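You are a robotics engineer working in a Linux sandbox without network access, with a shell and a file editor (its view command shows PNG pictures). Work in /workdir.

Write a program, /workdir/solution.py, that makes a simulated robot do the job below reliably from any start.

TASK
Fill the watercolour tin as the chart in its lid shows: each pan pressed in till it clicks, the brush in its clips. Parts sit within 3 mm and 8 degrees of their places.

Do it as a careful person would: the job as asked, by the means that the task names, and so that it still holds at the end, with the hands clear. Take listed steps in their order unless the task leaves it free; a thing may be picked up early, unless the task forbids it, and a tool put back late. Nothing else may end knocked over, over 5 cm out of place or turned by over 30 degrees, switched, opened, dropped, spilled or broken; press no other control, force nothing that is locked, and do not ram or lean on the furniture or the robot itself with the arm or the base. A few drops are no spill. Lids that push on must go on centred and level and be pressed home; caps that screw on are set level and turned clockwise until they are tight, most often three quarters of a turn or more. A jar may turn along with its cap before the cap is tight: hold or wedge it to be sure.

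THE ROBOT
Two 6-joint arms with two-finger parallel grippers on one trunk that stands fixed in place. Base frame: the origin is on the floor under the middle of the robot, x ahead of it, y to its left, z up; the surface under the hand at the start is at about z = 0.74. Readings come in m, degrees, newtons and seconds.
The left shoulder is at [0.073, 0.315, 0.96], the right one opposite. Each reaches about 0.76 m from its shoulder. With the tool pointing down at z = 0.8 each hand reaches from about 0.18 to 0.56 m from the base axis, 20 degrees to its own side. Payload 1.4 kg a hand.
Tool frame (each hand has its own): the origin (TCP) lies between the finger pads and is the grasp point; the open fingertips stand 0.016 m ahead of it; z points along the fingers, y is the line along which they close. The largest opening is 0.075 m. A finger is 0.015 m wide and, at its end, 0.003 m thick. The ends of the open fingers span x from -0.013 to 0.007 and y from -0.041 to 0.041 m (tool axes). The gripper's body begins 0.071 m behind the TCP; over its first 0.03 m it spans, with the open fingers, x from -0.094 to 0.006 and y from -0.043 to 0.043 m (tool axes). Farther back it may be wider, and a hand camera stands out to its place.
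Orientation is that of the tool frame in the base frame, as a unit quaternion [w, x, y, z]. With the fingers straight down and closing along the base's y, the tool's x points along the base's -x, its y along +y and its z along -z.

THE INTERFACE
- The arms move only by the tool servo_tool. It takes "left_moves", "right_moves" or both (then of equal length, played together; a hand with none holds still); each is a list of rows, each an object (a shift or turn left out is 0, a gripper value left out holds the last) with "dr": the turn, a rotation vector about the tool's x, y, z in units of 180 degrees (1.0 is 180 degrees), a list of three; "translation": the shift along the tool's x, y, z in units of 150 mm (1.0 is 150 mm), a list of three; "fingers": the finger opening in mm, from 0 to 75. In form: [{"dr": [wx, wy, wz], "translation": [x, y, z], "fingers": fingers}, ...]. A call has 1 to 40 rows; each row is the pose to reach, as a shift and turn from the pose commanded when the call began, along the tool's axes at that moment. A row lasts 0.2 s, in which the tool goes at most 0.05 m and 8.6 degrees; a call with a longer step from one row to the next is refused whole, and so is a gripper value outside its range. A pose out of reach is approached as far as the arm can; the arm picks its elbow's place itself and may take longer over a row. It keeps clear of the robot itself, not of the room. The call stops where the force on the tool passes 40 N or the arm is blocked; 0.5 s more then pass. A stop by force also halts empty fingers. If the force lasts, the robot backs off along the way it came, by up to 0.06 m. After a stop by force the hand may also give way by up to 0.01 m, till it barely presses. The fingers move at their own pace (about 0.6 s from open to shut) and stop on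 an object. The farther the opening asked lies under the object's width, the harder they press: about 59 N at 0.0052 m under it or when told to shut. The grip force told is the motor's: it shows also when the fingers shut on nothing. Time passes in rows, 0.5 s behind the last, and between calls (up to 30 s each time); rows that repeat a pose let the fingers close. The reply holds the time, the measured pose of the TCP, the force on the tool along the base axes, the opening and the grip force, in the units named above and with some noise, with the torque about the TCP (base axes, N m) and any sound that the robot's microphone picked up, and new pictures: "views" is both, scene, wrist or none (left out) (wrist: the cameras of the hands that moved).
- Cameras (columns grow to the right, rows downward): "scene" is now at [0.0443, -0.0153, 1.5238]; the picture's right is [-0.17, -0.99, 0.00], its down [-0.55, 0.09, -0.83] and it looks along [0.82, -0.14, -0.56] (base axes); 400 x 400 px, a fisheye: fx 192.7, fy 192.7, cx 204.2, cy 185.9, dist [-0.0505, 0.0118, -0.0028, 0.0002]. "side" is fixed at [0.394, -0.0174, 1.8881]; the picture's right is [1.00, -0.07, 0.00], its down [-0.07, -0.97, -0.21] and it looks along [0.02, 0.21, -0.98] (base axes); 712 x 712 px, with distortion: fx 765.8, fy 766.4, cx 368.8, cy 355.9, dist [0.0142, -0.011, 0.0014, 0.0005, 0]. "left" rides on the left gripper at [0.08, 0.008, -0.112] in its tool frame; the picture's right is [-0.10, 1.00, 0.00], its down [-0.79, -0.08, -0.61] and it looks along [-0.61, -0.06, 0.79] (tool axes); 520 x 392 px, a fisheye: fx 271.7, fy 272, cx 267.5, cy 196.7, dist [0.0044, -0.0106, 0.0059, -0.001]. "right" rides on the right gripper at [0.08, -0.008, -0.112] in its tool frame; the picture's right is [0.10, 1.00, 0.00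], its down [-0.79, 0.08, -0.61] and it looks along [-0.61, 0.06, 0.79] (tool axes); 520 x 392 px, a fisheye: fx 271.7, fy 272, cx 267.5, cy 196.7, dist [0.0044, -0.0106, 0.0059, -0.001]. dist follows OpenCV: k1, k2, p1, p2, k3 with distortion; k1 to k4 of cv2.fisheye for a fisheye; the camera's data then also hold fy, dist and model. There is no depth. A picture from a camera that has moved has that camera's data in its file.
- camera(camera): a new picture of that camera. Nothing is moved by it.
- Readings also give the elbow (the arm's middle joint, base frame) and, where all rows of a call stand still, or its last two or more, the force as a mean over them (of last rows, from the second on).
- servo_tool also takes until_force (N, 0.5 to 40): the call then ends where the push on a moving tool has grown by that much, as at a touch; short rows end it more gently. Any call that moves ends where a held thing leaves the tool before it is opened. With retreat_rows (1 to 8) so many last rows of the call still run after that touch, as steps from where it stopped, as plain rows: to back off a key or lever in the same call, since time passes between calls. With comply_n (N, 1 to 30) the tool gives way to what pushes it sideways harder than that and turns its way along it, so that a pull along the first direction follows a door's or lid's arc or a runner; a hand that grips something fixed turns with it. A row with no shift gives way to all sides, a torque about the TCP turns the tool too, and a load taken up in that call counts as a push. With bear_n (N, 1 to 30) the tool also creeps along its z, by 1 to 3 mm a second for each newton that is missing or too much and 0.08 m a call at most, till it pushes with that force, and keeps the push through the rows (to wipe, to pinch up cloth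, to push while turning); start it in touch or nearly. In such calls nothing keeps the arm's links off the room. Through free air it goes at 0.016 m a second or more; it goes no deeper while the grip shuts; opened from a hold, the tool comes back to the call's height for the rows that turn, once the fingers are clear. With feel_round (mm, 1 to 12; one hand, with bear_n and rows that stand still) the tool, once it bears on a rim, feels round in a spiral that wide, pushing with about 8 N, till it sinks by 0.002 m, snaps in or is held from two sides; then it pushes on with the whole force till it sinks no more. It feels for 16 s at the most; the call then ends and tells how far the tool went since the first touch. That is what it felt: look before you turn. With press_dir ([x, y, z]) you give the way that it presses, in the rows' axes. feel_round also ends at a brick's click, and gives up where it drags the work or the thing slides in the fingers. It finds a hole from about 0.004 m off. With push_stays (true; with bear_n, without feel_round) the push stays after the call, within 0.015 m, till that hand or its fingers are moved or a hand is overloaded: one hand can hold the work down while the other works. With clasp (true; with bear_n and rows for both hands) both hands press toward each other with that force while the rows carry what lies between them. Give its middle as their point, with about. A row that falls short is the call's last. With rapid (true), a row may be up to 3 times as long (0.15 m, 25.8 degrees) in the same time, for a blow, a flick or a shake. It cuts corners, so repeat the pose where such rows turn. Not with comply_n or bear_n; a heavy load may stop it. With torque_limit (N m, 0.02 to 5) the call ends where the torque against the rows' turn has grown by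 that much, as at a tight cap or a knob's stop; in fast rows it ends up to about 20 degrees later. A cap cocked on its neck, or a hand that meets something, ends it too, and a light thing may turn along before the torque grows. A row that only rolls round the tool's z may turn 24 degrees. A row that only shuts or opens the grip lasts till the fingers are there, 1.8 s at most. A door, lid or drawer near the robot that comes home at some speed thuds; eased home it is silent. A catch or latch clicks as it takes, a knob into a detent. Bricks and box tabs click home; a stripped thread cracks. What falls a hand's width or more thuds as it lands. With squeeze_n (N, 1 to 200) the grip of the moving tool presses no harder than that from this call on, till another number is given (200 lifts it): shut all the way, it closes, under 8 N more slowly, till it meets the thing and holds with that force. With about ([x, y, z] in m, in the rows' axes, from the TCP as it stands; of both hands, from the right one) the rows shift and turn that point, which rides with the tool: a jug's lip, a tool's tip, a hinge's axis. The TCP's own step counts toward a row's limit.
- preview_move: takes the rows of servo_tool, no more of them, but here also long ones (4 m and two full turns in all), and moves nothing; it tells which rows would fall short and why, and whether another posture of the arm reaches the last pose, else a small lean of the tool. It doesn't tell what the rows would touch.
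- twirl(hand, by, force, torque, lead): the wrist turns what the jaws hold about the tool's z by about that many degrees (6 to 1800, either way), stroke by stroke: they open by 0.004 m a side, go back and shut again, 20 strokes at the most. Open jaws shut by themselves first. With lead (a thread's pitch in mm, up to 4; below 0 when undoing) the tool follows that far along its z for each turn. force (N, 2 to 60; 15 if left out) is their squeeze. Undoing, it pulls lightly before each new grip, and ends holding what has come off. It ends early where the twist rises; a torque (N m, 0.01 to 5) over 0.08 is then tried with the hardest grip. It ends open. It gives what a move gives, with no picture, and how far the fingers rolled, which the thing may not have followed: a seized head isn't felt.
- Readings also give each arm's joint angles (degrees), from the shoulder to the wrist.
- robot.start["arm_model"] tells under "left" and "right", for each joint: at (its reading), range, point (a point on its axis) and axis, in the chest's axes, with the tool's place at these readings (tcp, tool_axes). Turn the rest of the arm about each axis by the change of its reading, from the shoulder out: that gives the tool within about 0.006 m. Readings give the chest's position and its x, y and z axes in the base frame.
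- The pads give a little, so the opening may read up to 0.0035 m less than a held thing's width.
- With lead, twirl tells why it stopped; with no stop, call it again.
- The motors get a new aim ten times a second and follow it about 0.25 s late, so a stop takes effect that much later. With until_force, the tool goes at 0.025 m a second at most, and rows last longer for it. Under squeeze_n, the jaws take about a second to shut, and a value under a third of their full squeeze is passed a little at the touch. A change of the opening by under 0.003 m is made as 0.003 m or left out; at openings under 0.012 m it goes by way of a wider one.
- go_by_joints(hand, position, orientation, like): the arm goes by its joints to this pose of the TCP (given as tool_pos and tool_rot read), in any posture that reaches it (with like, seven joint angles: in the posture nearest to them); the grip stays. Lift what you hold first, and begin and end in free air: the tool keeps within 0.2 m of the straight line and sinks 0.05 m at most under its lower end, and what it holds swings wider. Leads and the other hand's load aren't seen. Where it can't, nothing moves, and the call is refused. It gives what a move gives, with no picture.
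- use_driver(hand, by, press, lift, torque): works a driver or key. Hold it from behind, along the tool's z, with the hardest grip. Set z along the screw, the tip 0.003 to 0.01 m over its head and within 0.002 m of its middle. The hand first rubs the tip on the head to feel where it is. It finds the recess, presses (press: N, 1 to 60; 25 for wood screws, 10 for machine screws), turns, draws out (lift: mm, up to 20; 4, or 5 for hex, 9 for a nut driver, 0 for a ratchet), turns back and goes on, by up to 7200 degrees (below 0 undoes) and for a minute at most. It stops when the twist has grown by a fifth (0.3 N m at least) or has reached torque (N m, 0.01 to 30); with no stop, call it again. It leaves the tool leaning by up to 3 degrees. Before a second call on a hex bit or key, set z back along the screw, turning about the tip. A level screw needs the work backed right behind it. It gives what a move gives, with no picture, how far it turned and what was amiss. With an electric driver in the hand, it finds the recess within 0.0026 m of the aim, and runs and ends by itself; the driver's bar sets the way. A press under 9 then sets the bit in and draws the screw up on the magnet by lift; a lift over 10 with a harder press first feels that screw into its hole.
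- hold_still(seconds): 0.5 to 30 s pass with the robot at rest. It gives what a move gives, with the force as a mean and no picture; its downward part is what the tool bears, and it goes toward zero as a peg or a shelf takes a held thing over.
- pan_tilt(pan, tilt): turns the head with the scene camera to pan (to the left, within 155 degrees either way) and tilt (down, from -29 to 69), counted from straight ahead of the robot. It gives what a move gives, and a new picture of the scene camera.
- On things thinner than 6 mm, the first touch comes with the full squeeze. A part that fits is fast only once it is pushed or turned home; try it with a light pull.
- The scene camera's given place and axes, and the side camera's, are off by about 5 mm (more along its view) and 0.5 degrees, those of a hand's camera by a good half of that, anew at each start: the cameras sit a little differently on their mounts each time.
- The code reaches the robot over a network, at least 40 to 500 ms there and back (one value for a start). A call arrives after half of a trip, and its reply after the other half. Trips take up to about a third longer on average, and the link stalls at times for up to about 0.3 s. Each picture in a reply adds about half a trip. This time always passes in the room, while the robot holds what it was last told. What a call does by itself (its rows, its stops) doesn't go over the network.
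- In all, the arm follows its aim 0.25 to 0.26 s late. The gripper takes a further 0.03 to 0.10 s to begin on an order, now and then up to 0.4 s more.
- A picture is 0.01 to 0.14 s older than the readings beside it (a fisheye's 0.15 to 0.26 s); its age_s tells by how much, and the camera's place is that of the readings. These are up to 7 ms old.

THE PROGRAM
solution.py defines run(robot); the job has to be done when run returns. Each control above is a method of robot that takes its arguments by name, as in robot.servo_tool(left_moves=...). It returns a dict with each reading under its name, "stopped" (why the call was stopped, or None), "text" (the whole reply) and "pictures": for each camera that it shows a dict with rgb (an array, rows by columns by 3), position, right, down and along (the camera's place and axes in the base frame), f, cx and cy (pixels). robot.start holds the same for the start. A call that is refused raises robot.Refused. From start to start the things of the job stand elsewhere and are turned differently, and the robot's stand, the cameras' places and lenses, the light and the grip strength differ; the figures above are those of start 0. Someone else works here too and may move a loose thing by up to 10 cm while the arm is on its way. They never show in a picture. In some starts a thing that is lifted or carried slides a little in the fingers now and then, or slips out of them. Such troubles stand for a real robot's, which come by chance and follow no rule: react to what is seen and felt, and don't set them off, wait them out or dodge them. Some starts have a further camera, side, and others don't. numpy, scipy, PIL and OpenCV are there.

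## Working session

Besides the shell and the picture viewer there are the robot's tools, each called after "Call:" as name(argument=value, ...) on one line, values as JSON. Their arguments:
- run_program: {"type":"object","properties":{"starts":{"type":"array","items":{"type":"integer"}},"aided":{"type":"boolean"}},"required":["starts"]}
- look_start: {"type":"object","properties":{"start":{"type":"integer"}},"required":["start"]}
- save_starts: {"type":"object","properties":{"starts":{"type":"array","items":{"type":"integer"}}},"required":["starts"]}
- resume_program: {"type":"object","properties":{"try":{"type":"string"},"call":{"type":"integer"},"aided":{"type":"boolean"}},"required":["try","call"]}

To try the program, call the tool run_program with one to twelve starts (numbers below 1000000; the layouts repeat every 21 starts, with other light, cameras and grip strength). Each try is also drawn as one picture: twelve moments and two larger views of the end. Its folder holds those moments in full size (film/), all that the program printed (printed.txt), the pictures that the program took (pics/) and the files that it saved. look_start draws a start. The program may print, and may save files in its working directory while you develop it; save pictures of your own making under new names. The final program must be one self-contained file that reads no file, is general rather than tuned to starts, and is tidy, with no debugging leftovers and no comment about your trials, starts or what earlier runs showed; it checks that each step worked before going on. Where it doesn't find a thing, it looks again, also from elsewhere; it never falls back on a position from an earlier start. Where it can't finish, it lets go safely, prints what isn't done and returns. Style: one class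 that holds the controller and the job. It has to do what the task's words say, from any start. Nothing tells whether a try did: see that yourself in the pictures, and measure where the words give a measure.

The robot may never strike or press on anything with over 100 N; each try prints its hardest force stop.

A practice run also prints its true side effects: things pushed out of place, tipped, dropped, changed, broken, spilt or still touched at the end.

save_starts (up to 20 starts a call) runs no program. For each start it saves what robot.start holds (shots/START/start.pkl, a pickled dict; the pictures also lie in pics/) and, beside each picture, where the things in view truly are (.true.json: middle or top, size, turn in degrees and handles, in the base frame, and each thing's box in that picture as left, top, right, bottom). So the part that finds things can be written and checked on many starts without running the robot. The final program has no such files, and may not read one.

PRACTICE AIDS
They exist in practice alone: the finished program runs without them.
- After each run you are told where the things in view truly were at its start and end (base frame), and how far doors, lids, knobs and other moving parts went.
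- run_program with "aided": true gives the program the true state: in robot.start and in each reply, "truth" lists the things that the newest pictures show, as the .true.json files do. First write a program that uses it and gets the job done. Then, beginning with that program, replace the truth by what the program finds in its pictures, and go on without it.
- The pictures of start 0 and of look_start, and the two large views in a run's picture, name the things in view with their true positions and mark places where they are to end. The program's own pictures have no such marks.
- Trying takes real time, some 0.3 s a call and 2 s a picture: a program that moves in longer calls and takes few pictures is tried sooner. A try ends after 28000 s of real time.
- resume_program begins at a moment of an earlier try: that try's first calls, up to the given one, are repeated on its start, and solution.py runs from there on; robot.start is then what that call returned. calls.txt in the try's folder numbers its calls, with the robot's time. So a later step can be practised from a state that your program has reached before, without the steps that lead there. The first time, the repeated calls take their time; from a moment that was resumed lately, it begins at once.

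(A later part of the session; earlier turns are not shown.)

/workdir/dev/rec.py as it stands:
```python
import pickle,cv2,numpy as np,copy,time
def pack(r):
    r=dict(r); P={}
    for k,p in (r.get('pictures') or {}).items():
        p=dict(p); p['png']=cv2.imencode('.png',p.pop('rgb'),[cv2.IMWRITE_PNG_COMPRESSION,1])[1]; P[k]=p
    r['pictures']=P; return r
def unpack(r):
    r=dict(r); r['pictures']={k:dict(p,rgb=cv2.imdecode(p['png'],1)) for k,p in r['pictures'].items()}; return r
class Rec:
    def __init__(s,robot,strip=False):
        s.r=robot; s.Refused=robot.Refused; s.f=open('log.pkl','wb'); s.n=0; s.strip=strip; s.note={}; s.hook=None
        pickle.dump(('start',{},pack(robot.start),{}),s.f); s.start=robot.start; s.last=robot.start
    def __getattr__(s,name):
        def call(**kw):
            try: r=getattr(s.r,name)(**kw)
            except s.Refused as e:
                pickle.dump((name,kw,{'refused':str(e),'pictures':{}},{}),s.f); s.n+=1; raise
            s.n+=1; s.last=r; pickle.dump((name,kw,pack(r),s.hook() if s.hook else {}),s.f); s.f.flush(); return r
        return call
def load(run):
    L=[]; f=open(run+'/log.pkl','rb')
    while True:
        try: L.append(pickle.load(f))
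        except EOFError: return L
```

```bash
cd /workdir; cat dev/p1.py; cat dev/dbg.py dev/wrapper.py dev/ed.py
```

```text
from copy import copy
from types import SimpleNamespace

import cv2
import numpy as np
from scipy.optimize import linear_sum_assignment
from scipy.spatial.transform import Rotation

DEG = np.pi / 180
UP = np.array([0.0, 0.0, 1.0])
TABLE = 0.74
SAFE_HEIGHT = 0.872


# ---------------------------------------------------------------- geometry

def frame(rotation=np.eye(3), origin=(0, 0, 0)):
    """Homogeneous transform(s) from rotation(s) and origin(s)."""
    rotation, origin = np.asarray(rotation, float), np.asarray(origin, float)
    T = np.zeros(np.broadcast_shapes(rotation.shape[:-2], origin.shape[:-1]) + (4, 4))
    T[..., :3, :3], T[..., :3, 3], T[..., 3, 3] = rotation, origin, 1
    return T


def shift(origin):
    return frame(origin=origin)


def spin(axis, angle):
    """Rotation(s) about a coordinate axis."""
    angle = np.asarray(angle, float)
    T = np.tile(np.eye(4), angle.shape + (1, 1))
    i, j = (axis + 1) % 3, (axis + 2) % 3
    T[..., i, i] = T[..., j, j] = np.cos(angle)
    T[..., j, i], T[..., i, j] = np.sin(angle), -np.sin(angle)
    return T


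def twist(x):
    """Transform(s) from six numbers: a rotation vector and a shift."""
    x = np.asarray(x, float)
    turns = Rotation.from_rotvec(x[..., :3].reshape(-1, 3)).as_matrix()
    return frame(turns.reshape(x.shape[:-1] + (3, 3)), x[..., 3:])


def untwist(T):
    turns = Rotation.from_matrix(T[..., :3, :3].reshape(-1, 3, 3)).as_rotvec()
    return np.concatenate([turns.reshape(T.shape[:-2] + (3,)), T[..., :3, 3]], -1)


def inverse(T):
    back = np.swapaxes(T[..., :3, :3], -1, -2)
    return frame(back, -(back @ T[..., :3, 3:])[..., 0])


def apply(T, points):
    """Points (n, 3) through transform(s) T."""
    return np.asarray(points, float) @ np.swapaxes(T[..., :3, :3], -1, -2) + T[..., None, :3, 3]


def place(T):
    return T[..., :3, 3]


def norm(v):
    return np.linalg.norm(v, axis=-1)


def unit(v):
    return v / (norm(v)[..., None] + 1e-12)


def grid(*axes):
    """All combinations of the values given, one a row."""
    return np.stack(np.meshgrid(*axes, indexing="ij"), -1).reshape(-1, len(axes)).astype(float)


# ---------------------------------------------------------------- the arms

DOWN = frame(np.diag([-1, 1, -1]))
SHOULDER = {"left": (0.06, 0.3, 0), "right": (0.06, -0.3, 0)}
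JOINT_SIGN = {"left": np.array([-1, 1, 1, 1, 1, 1]), "right": np.array([1, 1, 1, 1, -1, -1])}
JOINT_ZERO = np.array([0, 0, 90, 90, 90, 0])
JOINT_LOW = np.array([-100, -88, -64, -178, -88, -118]) * DEG
JOINT_HIGH = np.array([100, 118, 85, -2, 88, 118]) * DEG
STIFFNESS = np.array([80, 80, 80, 10, 10, 10])
PLAY = np.array([0.2, 0.05, 0.03, 0.13, 0.15, 0.09]) * DEG
DEAD_BAND = np.array([0.4, 1.3, 0.8, 1.0, 0.8, 0.8]) * DEG
RUN_UP = np.array([0, 0, 0, -0.8, 0.7, 0.7]) * DEG
FINEST_STEP = np.array([0.3, 0.2, 1, 0.09, 0.12, 0.3]) * DEG
HIP, UPPER_ARM, FOREARM, WRIST_DROP = 0.02, 0.264, (0.245, 0, 0.06), 0.074
WRIST_TO_TOOL = (0.044, 0, 0.1664)
FINGERTIP = np.array([(0.0065, 0, 0.016), (-0.004, 0, 0.016)])


def forward(base, q):
    """Tool pose(s) for joint angles q."""
    T = base @ spin(2, q[..., 0]) @ shift((HIP, 0, 0)) @ spin(1, q[..., 1]) @ shift((0, 0, UPPER_ARM))
    T = T @ spin(1, q[..., 2]) @ shift(FOREARM) @ spin(1, q[..., 3]) @ shift((0, 0, -WRIST_DROP))
    return T @ spin(0, q[..., 4]) @ spin(2, q[..., 5]) @ DOWN @ shift(WRIST_TO_TOOL)


def backward(base, T):
    """Joint angles for tool pose(s) T; out of reach, the elbow lies beyond its limit."""
    wrist = inverse(base) @ T @ shift(np.negative(WRIST_TO_TOOL)) @ DOWN
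    x, y, z = np.moveaxis(place(wrist), -1, 0)
    swing = np.arctan2(y, x)
    M = spin(2, -swing) @ wrist
    lean = np.arctan2(M[..., 0, 2], M[..., 2, 2])
    out, z = np.hypot(x, y) - HIP + WRIST_DROP * np.sin(lean), z + WRIST_DROP * np.cos(lean)
    fore = np.hypot(FOREARM[0], FOREARM[2])
    bend = np.arccos(np.clip((out ** 2 + z ** 2 - UPPER_ARM ** 2 - fore ** 2) / (2 * UPPER_ARM * fore), -1, 1))
    lift = np.arctan2(out, z) - np.arctan2(fore * np.sin(bend), UPPER_ARM + fore * np.cos(bend))
    elbow = bend - np.arctan2(FOREARM[0], FOREARM[2])
    return np.stack([swing, lift, elbow, lean - lift - elbow, -np.arcsin(np.clip(M[..., 1, 2], -1, 1)),
                     np.arctan2(M[..., 1, 0], M[..., 1, 1])], -1)


def leeway(q):
    """How far joint angles stay from their limits."""
    return np.minimum(q - JOINT_LOW, JOINT_HIGH - q).min(-1)


def rise(q, height):
    """Joint angles that lift the hand almost straight up, by turning the shoulder against the wrist."""
    wrist = 1j * UPPER_ARM * np.exp(-1j * q[..., 1]) + complex(*FOREARM[::2]) * np.exp(-1j * (q[..., 1] + q[..., 2]))
    angle = np.arcsin(np.clip((wrist.imag + height) / np.abs(wrist), -0.9, 0.9)) - np.angle(wrist)
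    return np.clip(q + angle[..., None] * (0, -1, 0, 1, 0, 0), JOINT_LOW + 3 * DEG, JOINT_HIGH - 3 * DEG)


def usual_lag(q):
    """How far each joint's aim lies from the joint while it turns backwards (first row) and forwards."""
    reach = norm(place(forward(np.eye(4), q))[:2])
    return (np.outer((-1, 1), (0.6, 0.9 + 2.1 * reach, 0.85, 1.35, 1.3, 1.0)) - (0, 0.35, 0.3, 0, 0, 0)) * DEG


def jacobian(base, q):
    """How the tool point moves with each joint."""
    points = place(forward(base, q[..., None, :] + np.vstack([np.zeros(6), 1e-5 * np.eye(6)])))
    return np.swapaxes(points[..., 1:, :] - points[..., :1, :], -1, -2) / 1e-5


def hand_balls(gap):
    """The hand as balls in the tool frame: centres and radii."""
    balls = []
    for z in (0.016, 0.011, 0.004, -0.005, -0.016, -0.03, -0.045, -0.06):
        thick = np.interp(-z, (-0.016, 0.01, 0.05), (0.0025, 0.0065, 0.02))
        back = z - 0.02
        for x in np.linspace(back + thick / 2, 0.0065 - thick / 2, 3 if z > 0.01 else 5):
            balls += [(x, side * (gap + thick) / 2, z - thick / 2, thick / 2 + 0.0004) for side in (-1, 1)]
    balls += [(x, y, -0.088, 0.019) for x in (-0.078, -0.055, -0.032, -0.009) for y in (-0.03, 0, 0.03)]
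    balls += [(-0.044, 0, -0.125, 0.052), (-0.044, 0, -0.19, 0.06), (0.02, 0, -0.125, 0.012),
              (0.05, 0, -0.125, 0.012), (0.087, 0, -0.121, 0.024)]
    return np.array(balls)


def clearance(poses, balls, boxes):
    """The distance from each ball, carried at each pose, to the nearest of the boxes (pose, half size)."""
    centres = apply(poses, balls[:, :3])
    least = np.full(centres.shape[:-1], np.inf)
    for pose, half in boxes:
        outside = np.abs(apply(inverse(pose), centres)) - half
        least = np.minimum(least, norm(np.maximum(outside, 0)))
    return least - balls[:, 3]


def pinches(yaws, pitches, depth):
    """Tool poses that pinch a thing at its middle from above, the fingertips reaching down to z = depth."""
    yaw, pitch = grid(yaws, pitches).T * DEG
    tools = spin(2, yaw) @ DOWN @ spin(1, -pitch) @ shift(np.outer(np.sin(pitch), (-0.005, 0, 0)) - (0.001, 0, 0.0135))
    tips = apply(tools, FINGERTIP)[..., 2].min(1)
    return shift(np.outer(depth - tips, UP)) @ tools


def pokes(yaws, pitches, height):
    """Tool poses that put the lowest part of the fingertips on a thing's middle, at z = height."""
    yaw, pitch = grid(yaws, pitches).T * DEG
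    tips = np.outer(np.clip(pitch / (10 * DEG), -1, 1), (0.005, 0, 0)) + (0.001, 0, 0.016)
    return shift(height * UP) @ spin(2, yaw) @ DOWN @ spin(1, -pitch) @ shift(-tips)


LID = shift((0, 0.046, 0.013)) @ spin(0, 68 * DEG)


def tin_boxes(tin):
    """The tin's tray and lid as boxes."""
    return [(tin @ shift((0, 0, 0.0065)), np.array([0.103, 0.0465, 0.0065])),
            (tin @ LID @ shift((0, 0.047, -0.004)), np.array([0.103, 0.047, 0.005]))]
import time,sys,functools
from p4 import *
import rec
np.set_printoptions(suppress=True,linewidth=220,precision=1)
PN='gamboge cadmium crimson mauve cobalt viridian umber lampblack'.split(); PN=[n+' pan' for n in PN]+['travel brush']
LOG=None; LIMIT=1500
class Dbg(Job):
    def __init__(s,r):
        super().__init__(r); s.T={}; s.tag=''; s.stocking=False; s.slot=None; s.t0=time.process_time()
        r.hook=lambda:dict(qc={h:v.copy() for h,v in s.aim.items()},tag=s.tag,state=s.state.copy(),mount=dict(s.mount),hand=s.hand,slot=s.slot,held=s.load.held.copy() if s.load else None,seated=set(s.seated))
    def say(s,*a): print('%3d'%s.robot.n,*a,flush=True,file=LOG)
    def truth(s,n):
        s.T.update({t['name']:t for t in s.reply.get('truth',[])}); return s.T.get(n)
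    def err(s,pose):
        t=s.truth(PN[s.slot])
        return '' if not t else 'err %s tilt %.0f/%d'%((place(pose)-t['centre'])*1e3,np.degrees(np.arccos(np.clip(pose[2,2],-1,1))),t['tilt'])
    def rel(s):
        t,w=s.truth(PN[s.slot]),s.truth('watercolour tin')
        if not t or not w: return ''
        T=shift([*w['centre'][:2],TABLE])@spin(2,w['yaw']*DEG)@GOALS[s.slot]
        return 'true %s yaw %d tilt %d'%(apply(inverse(T),[t['centre']])[0]*1e3,(t['yaw']-w['yaw']+90)%180-90,t['tilt'])
    def play(s,*a,**k):
        try: super().play(*a,**k)
        finally:
            s.truth('')
            if s.reply.get('heard'): s.say('   heard',s.reply['heard'])
            f=s.reply[s.hand+'_contact_force']
            if s.tag=='press' or norm(f)>12: s.say('   F',f,s.tag,s.reply[s.hand+'_tool_pos'][2],s.rel() if s.slot is not None else '')
    def prepare(s):
        s.tag='prep'; super().prepare(); s.say('edge %.3f'%s.edge,'tin',s.state[-3:]*(1e3,1e3,1/DEG),'chart',s.colours(),np.sort(s.chart,1)[:,1].min(),'cpu %.0f'%(time.process_time()-s.t0))
        for h in s.base: s.say(h,s.state[ARM_STATE[h]]/ARM_UNITS)
        s.say(' '.join('%s%d:%.0f(%.0f,%.0f)'%(NAMES[p.colour.argmin()][:3],len(p.sightings),np.sort(p.colour)[1]-p.colour.min(),*place(p.pose)[:2]*1e3) for p in s.pans),'brush',s.brush and place(s.brush.pose)*1e3)
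    def plan(s,thing,slot,*a):
        p=super().plan(thing,slot,*a); q=s.reach(p.hand,p.pose@p.grasp); g=(p.pose@p.grasp)
        s.say('  plan',p.hand,'final' if p.final else 'stop','%.1f'%p.cost,'pitch %.0f'%np.degrees(-np.arcsin(g[2,0])),'w %.0f'%(width(thing,p.grasp)*1e3),q/DEG); return p
    def fetch(s,slot,thing):
        s.slot=slot; s.tag='fetch'; s.say('FETCH',PN[slot],'t=%.0f'%s.reply['time']); super().fetch(slot,thing); s.say('  held',place(s.load.held)*1e3,'gap',s.reply[s.hand+'_finger_gap'])
    def deliver(s):
        s.tag='deliver'; super().deliver(); s.say('  DONE' if s.slot in s.seated else '  left',PN[s.slot],s.rel())
    def measure(s,thing,view):
        s.truth(''); ok=super().measure(thing,view)
        if s.stocking:
            if not ok: s.say('  gone',NAMES[thing.colour.argmin()],place(thing.pose)*1e3)
        else: s.say('  meas',ok,s.err(thing.pose),'misfit %.3f'%thing.sightings[-1].misfit if thing is not s.brush and thing.sightings else '')
        return ok
    def poke(s,slot,thing):
        s.slot=slot; s.tag='poke'; s.say('POKE',PN[slot],'t=%.0f'%s.reply['time'],s.rel()); super().poke(slot,thing); s.say('  DONE' if s.slot in s.seated else '  left',PN[s.slot],s.rel())
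    def review(s,thing):
        super().review(thing); t=s.assign().get(s.slot); s.say('  review',t and s.err(t.pose),t and s.slot<8 and s.in_well(s.slot,t),s.rel())
    def in_clips(s,view):
        import p4; tb=p4.track_brush
        def spy(v,g,sp): f=tb(v,g,sp); s.say('  clips',f.sides,f.ends,place(inverse(g)@f.pose)*1e3,s.rel()); return f
        p4.track_brush=spy
        try: return super().in_clips(view)
        finally: p4.track_brush=tb
    def advance(s):
        if s.reply['time']>LIMIT: s.say('TIME LIMIT'); return False
        return super().advance()
    def track_load(s,view):
        super().track_load(view); t=s.truth(PN[s.slot]); T=s.tool(s.hand); l=s.load
        s.say('  load',place(l.held)*1e3,'turn',untwist(l.held@inverse(l.grasped))[:3]/DEG,*(['true',apply(inverse(T),[t['centre']])[0]*1e3,'tilt %.0f/%d'%(np.degrees(np.arccos(np.clip((T@l.held)[2,2],-1,1))),t['tilt'])] if t else []))
    def settle(s,goal):
        s.ns+=1; q=s.joints(s.hand); super().settle(goal); s.say('    settle',np.array2string((goal-q)/DEG,precision=2),np.array2string((s.joints(s.hand)-goal)/DEG,precision=2))
    def line_up(s,target,held,hover,slack):
        s.ns=0; super().line_up(target,held,hover,slack); P=s.tool(s.hand)@held; s.goal=target
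        G=s.tool(s.hand,s.sunk(s.joints(s.hand),held,target[2,3]+hover-.004))@held
        s.say('  line %.0f n%d'%(hover*1e3,s.ns),(place(G)-place(target))[:2]*1e3,'z %.1f'%((P[2,3]-target[2,3])*1e3),untwist(inverse(target)@P)[:3]/DEG)
    def sink(s,target,held):
        n=s.robot.n; super().sink(target,held); P=s.tool(s.hand)@held
        s.say('  sink n%d'%(s.robot.n-n),(place(P)-place(target))*1e3,s.rel() if s.load else '')
    def press(s,*a):
        tag,s.tag=s.tag,'press'
        try: return super().press(*a)
        finally: s.tag=tag
    def see_tin(s,view,search=False):
        a=s.tin; r=super().see_tin(view,search)
        if r is None and (search or s.tag=='deliver'): s.say('  no tin',search)
        elif norm(place(a)-place(s.tin))>.004: s.say('  tin moved',(place(s.tin)-place(a))*1e3)
        return r
    def take_stock(s,view,around=None):
        old=list(s.pans); s.stocking=True; super().take_stock(view,around); s.stocking=False; new=[p for p in s.pans if not any(p is o for o in old)]
        if s.tag!='prep' and (around is None or new): s.say('  stock',place(view.pose)*1e3,['%s(%.0f,%.0f)'%(NAMES[p.colour.argmin()][:3],*place(p.pose)[:2]*1e3) for p in new])
    def recover(s): s.tag='recover'; s.say('RECOVER'); super().recover()
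def run(robot,cls=None):
    global LOG
    import p4,traceback
    LOG=open('dbg.txt','w')
    j=(cls or Dbg)(rec.Rec(robot)); p4.print=j.say
    try: j.run()
    except Exception: LOG.write(traceback.format_exc()); print(traceback.format_exc()[-300:])
    j.say('t=%.0f cpu %.0f'%(j.reply['time'],time.process_time()-j.t0)); print('seated',sorted(j.seated),'tries',j.tries)
def restore(s,run,n):
    x=rec.load('/workdir/runs/'+run)[n+1][3]
    s.aim,s.state,s.mount,s.hand,s.seated=x['qc'],x['state'],x['mount'],x['hand'],x['seated']
    s.doubt=s.doubt*0.01; s.doubt[-3:,-3:]=np.diag([.001,.001,.01])**2; s.edge=0.62; s.tries[0]=1
import sys,os; sys.path.insert(0,'/workdir/dev'); os.environ['OPENBLAS_NUM_THREADS']='1'
import dbg
def run(robot): dbg.run(robot)
class F:
    def __init__(s,name): s.name='/workdir/dev/'+name; s.s=open(s.name).read()
    def sub(s,a,b):
        assert s.s.count(a)==1,(s.s.count(a),a); s.s=s.s.replace(a,b); return s
    def between(s,a,b,new):
        assert s.s.count(a)==1,(s.s.count(a),a)
        i=s.s.index(a); k=s.s.index(b,i+1); s.s=s.s[:i]+new+s.s[k:]; return s
    def save(s): open(s.name,'w').write(s.s)
```

```bash
cd /workdir; cat dev/p2.py
```

```text
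from p1 import *


# ---------------------------------------------------------------- pictures

LINEAR = ((np.arange(256) / 255) ** 2.2).astype(np.float32)
CAMERA_MOUNT = {"left": twist((-0.4966, -0.5474, 1.6017, 0.0801, 0.0078, -0.1108)),
                "right": twist((-0.5338, -0.4838, 1.4155, 0.08, -0.0079, -0.1115))}


def make_view(picture, pose):
    """A fisheye picture with its lens, its pose and the mask of pixels that show the room."""
    rgb = np.asarray(picture["rgb"], np.uint8)
    view = SimpleNamespace(rgb=rgb, pose=pose, focal=np.array([picture["f"], picture["fy"]]),
                           centre=np.array([picture["cx"], picture["cy"]]), dist=picture["dist"],
                           free=np.zeros(rgb.shape[:2], np.uint8))
    view.free[2:-2, 2:-2] = 1
    rows, columns = np.indices(rgb.shape[:2])
    view.free[np.hypot(columns - view.centre[0], rows - view.centre[1]) > 1.02 * view.focal[0]] = 0
    return view


def lens(view, angle):
    square = angle ** 2
    return 1 + square * np.polyval(view.dist[3::-1], square)


def pixels(view, points):
    """Where points given in the camera's frame show."""
    radius = np.hypot(points[..., 0], points[..., 1]) + 1e-12
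    angle = np.minimum(np.arctan2(radius, points[..., 2]), 1.5)
    return points[..., :2] * (angle * lens(view, angle) / radius)[..., None] * view.focal + view.centre


def rays(view, uv):
    """The directions of pixels in the camera's frame."""
    m = (uv - view.centre) / view.focal
    radius = angle = norm(m) + 1e-12
    for _ in range(5):
        angle = radius / lens(view, angle)
    return np.concatenate([m * (np.sin(angle) / radius)[..., None], np.cos(angle)[..., None]], -1)


def project(view, points):
    """Where points given in the base frame show."""
    return pixels(view, (points - place(view.pose)) @ view.pose[:3, :3])


def sample(image, uv, method=cv2.INTER_LINEAR):
    """The image at pixels uv (any shape); zero outside it."""
    flat = uv.reshape(-1, 2).astype(np.float32)
    padded = np.resize(flat, (len(flat) // 512 + 1, 512, 2))
    values = cv2.remap(image, padded, None, method).reshape((-1,) + image.shape[2:])
    return values[:len(flat)].reshape(uv.shape[:-1] + image.shape[2:])


def in_sight(view, uv):
    return sample(view.free, uv, cv2.INTER_NEAREST) > 0


def cover(view, points, grow=0):
    """Take the outline of points (camera frame) out of the view's free pixels."""
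    hull = cv2.convexHull(np.round(pixels(view, points)).astype(np.int32))
    cv2.fillConvexPoly(view.free, hull, 0)
    cv2.polylines(view.free, [hull], True, 0, 1 + 2 * grow)


def cover_boxes(view, boxes):
    """Mask boxes (pose in the base frame, half size)."""
    for pose, half in boxes:
        cover(view, apply(inverse(view.pose) @ pose, grid(*[np.linspace(-h, h, 2 + int(h / 0.02)) for h in half])), 1)


def cover_hand(view, mount, gap):
    """Mask the fingers and the gripper's body."""
    for side in (-1, 1):
        outline = [(x, side * (gap / 2 + y), z) for z, thick in ((0.016, 0.0025), (-0.01, 0.0075), (-0.058, 0.028))
                   for x in (z - 0.02, 0.0065) for y in (0, thick)]
        cover(view, apply(inverse(mount), outline[:8]), 2)
        cover(view, apply(inverse(mount), outline[4:]), 2)
    cover(view, apply(inverse(mount), grid((-0.094, 0.008), (-0.06, 0, 0.06), (-0.066, -0.1))), 4)


def hidden(eye, points, boxes):
    """Which points lie behind one of the boxes as seen from the eye."""
    behind = np.zeros(len(points), bool)
    for pose, half in boxes:
        start, ends = apply(inverse(pose), [eye])[0], apply(inverse(pose), points)
        times = (np.array([-half, half])[:, None] - start) / (ends - start + 1e-12)
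        enter, leave = times.min(0).max(-1), times.max(0).min(-1)
        behind |= (enter < leave) & (enter < 0.995) & (leave > 0)
    return behind


def find_edges(image, uv, normals, reach):
    """The offset along each normal to the steepest rise of the image, and the rise's contrast."""
    steps = np.arange(-reach - 1.5, reach + 1.6, 0.5)
    along = normals[:, ::-1] * (-1, 1)
    lines = uv[:, None, None] + normals[:, None, None] * steps[:, None, None] + along[:, None, None] * [[-1], [0], [1]]
    profile = sample(image, lines, cv2.INTER_CUBIC).mean(2)
    rise, steps = profile[:, 2:] - profile[:, :-2], steps[1:-1]
    row = np.arange(len(uv))
    k = (rise * np.exp(-0.5 * (steps / reach) ** 2))[:, 2:-2].argmax(1) + 2
    before, peak, after = rise[row, k - 1], rise[row, k], rise[row, k + 1]
    offset = np.clip(0.5 * (before - after) / np.minimum(before - 2 * peak + after, -1e-9), -1, 1)
    return steps[k] + 0.5 * offset, peak / (profile[row, k + 1] + 0.01)


def edge_normals(view, pose, edges):
    """Pixels of edge points (point, tangent, bright side), and normals towards the bright side."""
    uv, ahead, bright = pixels(view, apply(pose, edges[0] + 1e-4 * np.array([0 * edges[1], edges[1], edges[2]])))
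    normals = unit((ahead - uv)[:, ::-1] * (-1, 1))
    return uv, normals * np.sign(((bright - uv) * normals).sum(-1))[:, None]


def edge_points(segments):
    """Points, tangents and bright sides along segments (start, end, bright side, count)."""
    rows = [(np.add(a, np.subtract(b, a) * (i + 0.5) / n), unit(np.subtract(b, a)), side)
            for a, b, side, n in segments for i in range(n)]
    return np.array(rows, float).transpose(1, 0, 2)


def least_squares(residuals, steps, spread, offset=0.0, scale=1.0, rounds=3):
    """Robust Gauss-Newton about zero, with a prior of the given spread about -offset."""
    x = np.zeros(len(steps))
    for _ in range(rounds):
        r = residuals(x + np.vstack([np.zeros(len(x)), np.diag(steps)]))
        slopes = (r[1:] - r[0]) / np.reshape(steps, (-1, 1))
        weighted = slopes / (scale ** 2 + r[0] ** 2)
        stiffness = weighted @ slopes.T + np.diag(1 / np.square(spread))
        tries = x - np.outer([0.5, 1, 2, 4], np.linalg.solve(stiffness, weighted @ r[0] + (x + offset) / np.square(spread)))
        costs = np.log1p((residuals(tries) / scale) ** 2).sum(1) + norm((tries + offset) / spread) ** 2
        x = tries[costs.argmin()]
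    return x, stiffness


# ---------------------------------------------------------------- the tin

FLOOR, WELL_Y, WELL_PITCH, CLIP_Y = 0.0054, 0.0085, 0.022, -0.03
WELL_X = (np.arange(8) - 3.5) * WELL_PITCH
CARD = LID @ shift((0, 0, -0.0059))
SQUARES = CARD @ shift(grid(WELL_X, [0.056], [0]))
WELLS = shift(grid(WELL_X, [WELL_Y], [0.011]))
CLIPS = shift((0, CLIP_Y, 0.012))
PAN_ROW = (shift((0, WELL_Y, 0.011)), np.array([0.088, 0.016, 0.007]))


def tin_edges(eye):
    """The tin's borders between black and white that show from the eye (tin frame)."""
    tray, card = [], []
    for s in (-1, 1):
        z = FLOOR if s * eye[0] < 0.1 else 0.013
        tray.append(((s * 0.1001, -0.037, z), (s * 0.1001, 0.037, z), (-s, 0, 0), 18))
        z = FLOOR if s * eye[1] < 0.043 else 0.013
        tray.append(((-0.094, s * 0.043, z), (0.094, s * 0.043, z), (0, -s, 0), 32))
        if s * eye[0] < 0.1:
            tray.append(((s * 0.103, -0.037, 0.013), (s * 0.103, 0.037, 0.013), (s, 0, 0), 8))
        if s * eye[0] < 0.09:
            card.append(((s * 0.0979, 0.012, 0), (s * 0.0979, 0.08, 0), (-s, 0, 0), 10))
        for x in WELL_X:
            u = 0.056 + s * 0.0159
            card.append(((x + s * 0.0097, 0.043, 0), (x + s * 0.0097, 0.069, 0), (s, 0, 0), 4))
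            card.append(((x - 0.007, u, 0), (x + 0.007, u, 0), (0, s, 0), 3))
    if eye[1] < 0.043:
        tray.append(((-0.094, -0.0463, 0.013), (0.094, -0.0463, 0.013), (0, -1, 0), 16))
    card.append(((-0.09, 0.0077, 0), (0.09, 0.0077, 0), (0, 1, 0), 16))
    edges = edge_points(tray)
    edges = edges[:, ~hidden(eye, edges[0], [PAN_ROW, (LID @ shift((0, 0.052, -0.004)), np.array([0.106, 0.046, 0.008]))])]
    if unit(eye - place(SQUARES[3])) @ CARD[:3, 2] > 0.2:
        chart = edge_points(card) @ CARD[:3, :3].T
        chart[0] += place(CARD)
        edges = np.concatenate([edges, chart[:, ~hidden(eye, chart[0], [PAN_ROW])]], 1)
    return edges


def track_tin(view, guess, reaches=(7, 5, 3, 2, 1.5)):
    """Fit the tin's edges. The fit is good if most of them match, and sure if those of an end do too."""
    image = cv2.GaussianBlur(LINEAR[view.rgb.min(2)], (0, 0), 0.7)
    start = pose = inverse(view.pose) @ guess
    for reach in reaches:
        edges = tin_edges(place(inverse(pose)))
        uv, normals = edge_normals(view, pose, edges)
        shown = in_sight(view, uv) & in_sight(view, uv + 3 * normals) & in_sight(view, uv - 3 * normals)
        if shown.sum() < 30:
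            return SimpleNamespace(pose=guess, shown=0, count=0, good=False, sure=False)
        points, uv, normals = edges[0, shown], uv[shown], normals[shown]
        offset, contrast = find_edges(image, uv, normals, reach)
        clear = contrast > 0.12

        def residuals(x):
            moved = pixels(view, apply(pose @ twist(x), points[clear])) - uv[clear]
            return (moved * normals[clear]).sum(-1) - offset[clear] + 0.1

        x, stiffness = least_squares(residuals, [1e-4] * 3 + [1e-5] * 3, [0.03] * 3 + [0.01] * 3,
                                     untwist(inverse(start) @ pose), reach / 4)
        good = np.abs(residuals(x)) < 0.7
        pose = pose @ twist(x)
    fit = SimpleNamespace(pose=view.pose @ pose, shown=len(points), count=good.sum(), stiffness=stiffness)
    ends = np.abs(points[:, 0]) > 0.1
    fit.good = fit.count > max(0.6 * fit.shown, 40)
    fit.sure = fit.good and good[ends[clear]].sum() > max(0.5 * ends.sum(), 5)
    return fit


# ---------------------------------------------------------------- the fingers

def finger_edges(gap):
    """The fingers' outline as their own camera sees it (tool frame)."""
    segments = []
    for s in (-1, 1):
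        outer, inner = np.array([[(6.5, 2.9, 16), (6.5, 7.7, -11.2), (6.8, 19.5, -40)],
                                 [(-6.6, 0, 16), (-27.3, 0.5, -10), (-46.7, 2.1, -30)]]) * (1e-3, s * 1e-3, 1e-3)
        tip = np.array([(0.0065, s * 0.0009, 0.016), (0.0065, s * 0.002, 0.016)])
        for line, side, count in ((outer, (0, s, 0), 8), (inner, (0, -s, 0), 6), (tip, (0, 0, 1), 3)):
            line = line + (0, s * gap / 2, 0)
            segments += [(a, b, side, count) for a, b in zip(line, line[1:])]
    return edge_points(segments)


def fit_mount(views, nominal):
    """Where the camera sits on the hand, from views of the fingers at different openings; and the share that fits."""
    images = [cv2.GaussianBlur(LINEAR[view.rgb].mean(2), (0, 0), 0.7) for view in views]
    start = pose = inverse(nominal)
    for reach in (7, 5, 3, 2, 1.5, 1.5):
        found = []
        for view, image in zip(views, images):
            edges = finger_edges(view.gap)
            uv, normals = edge_normals(view, pose, edges)
            offset, contrast = find_edges(image, uv, normals, reach)
            found.append((edges[0], uv + offset[:, None] * normals, normals, contrast > 0.2))
        points, uv, normals, clear = map(np.concatenate, zip(*found))

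        def residuals(x):
            return ((pixels(views[0], apply(twist(x) @ pose, points)) - uv) * normals).sum(-1)[..., clear]

        x, _ = least_squares(residuals, [1e-4] * 3 + [1e-5] * 3, [0.005] * 3 + [0.002, 0.002, 0.003],
                             untwist(pose @ inverse(start)), reach / 5)
        share = (np.abs(residuals(x)) < 0.4).sum() / len(points)
        pose = twist(x) @ pose
    return inverse(pose), share
```

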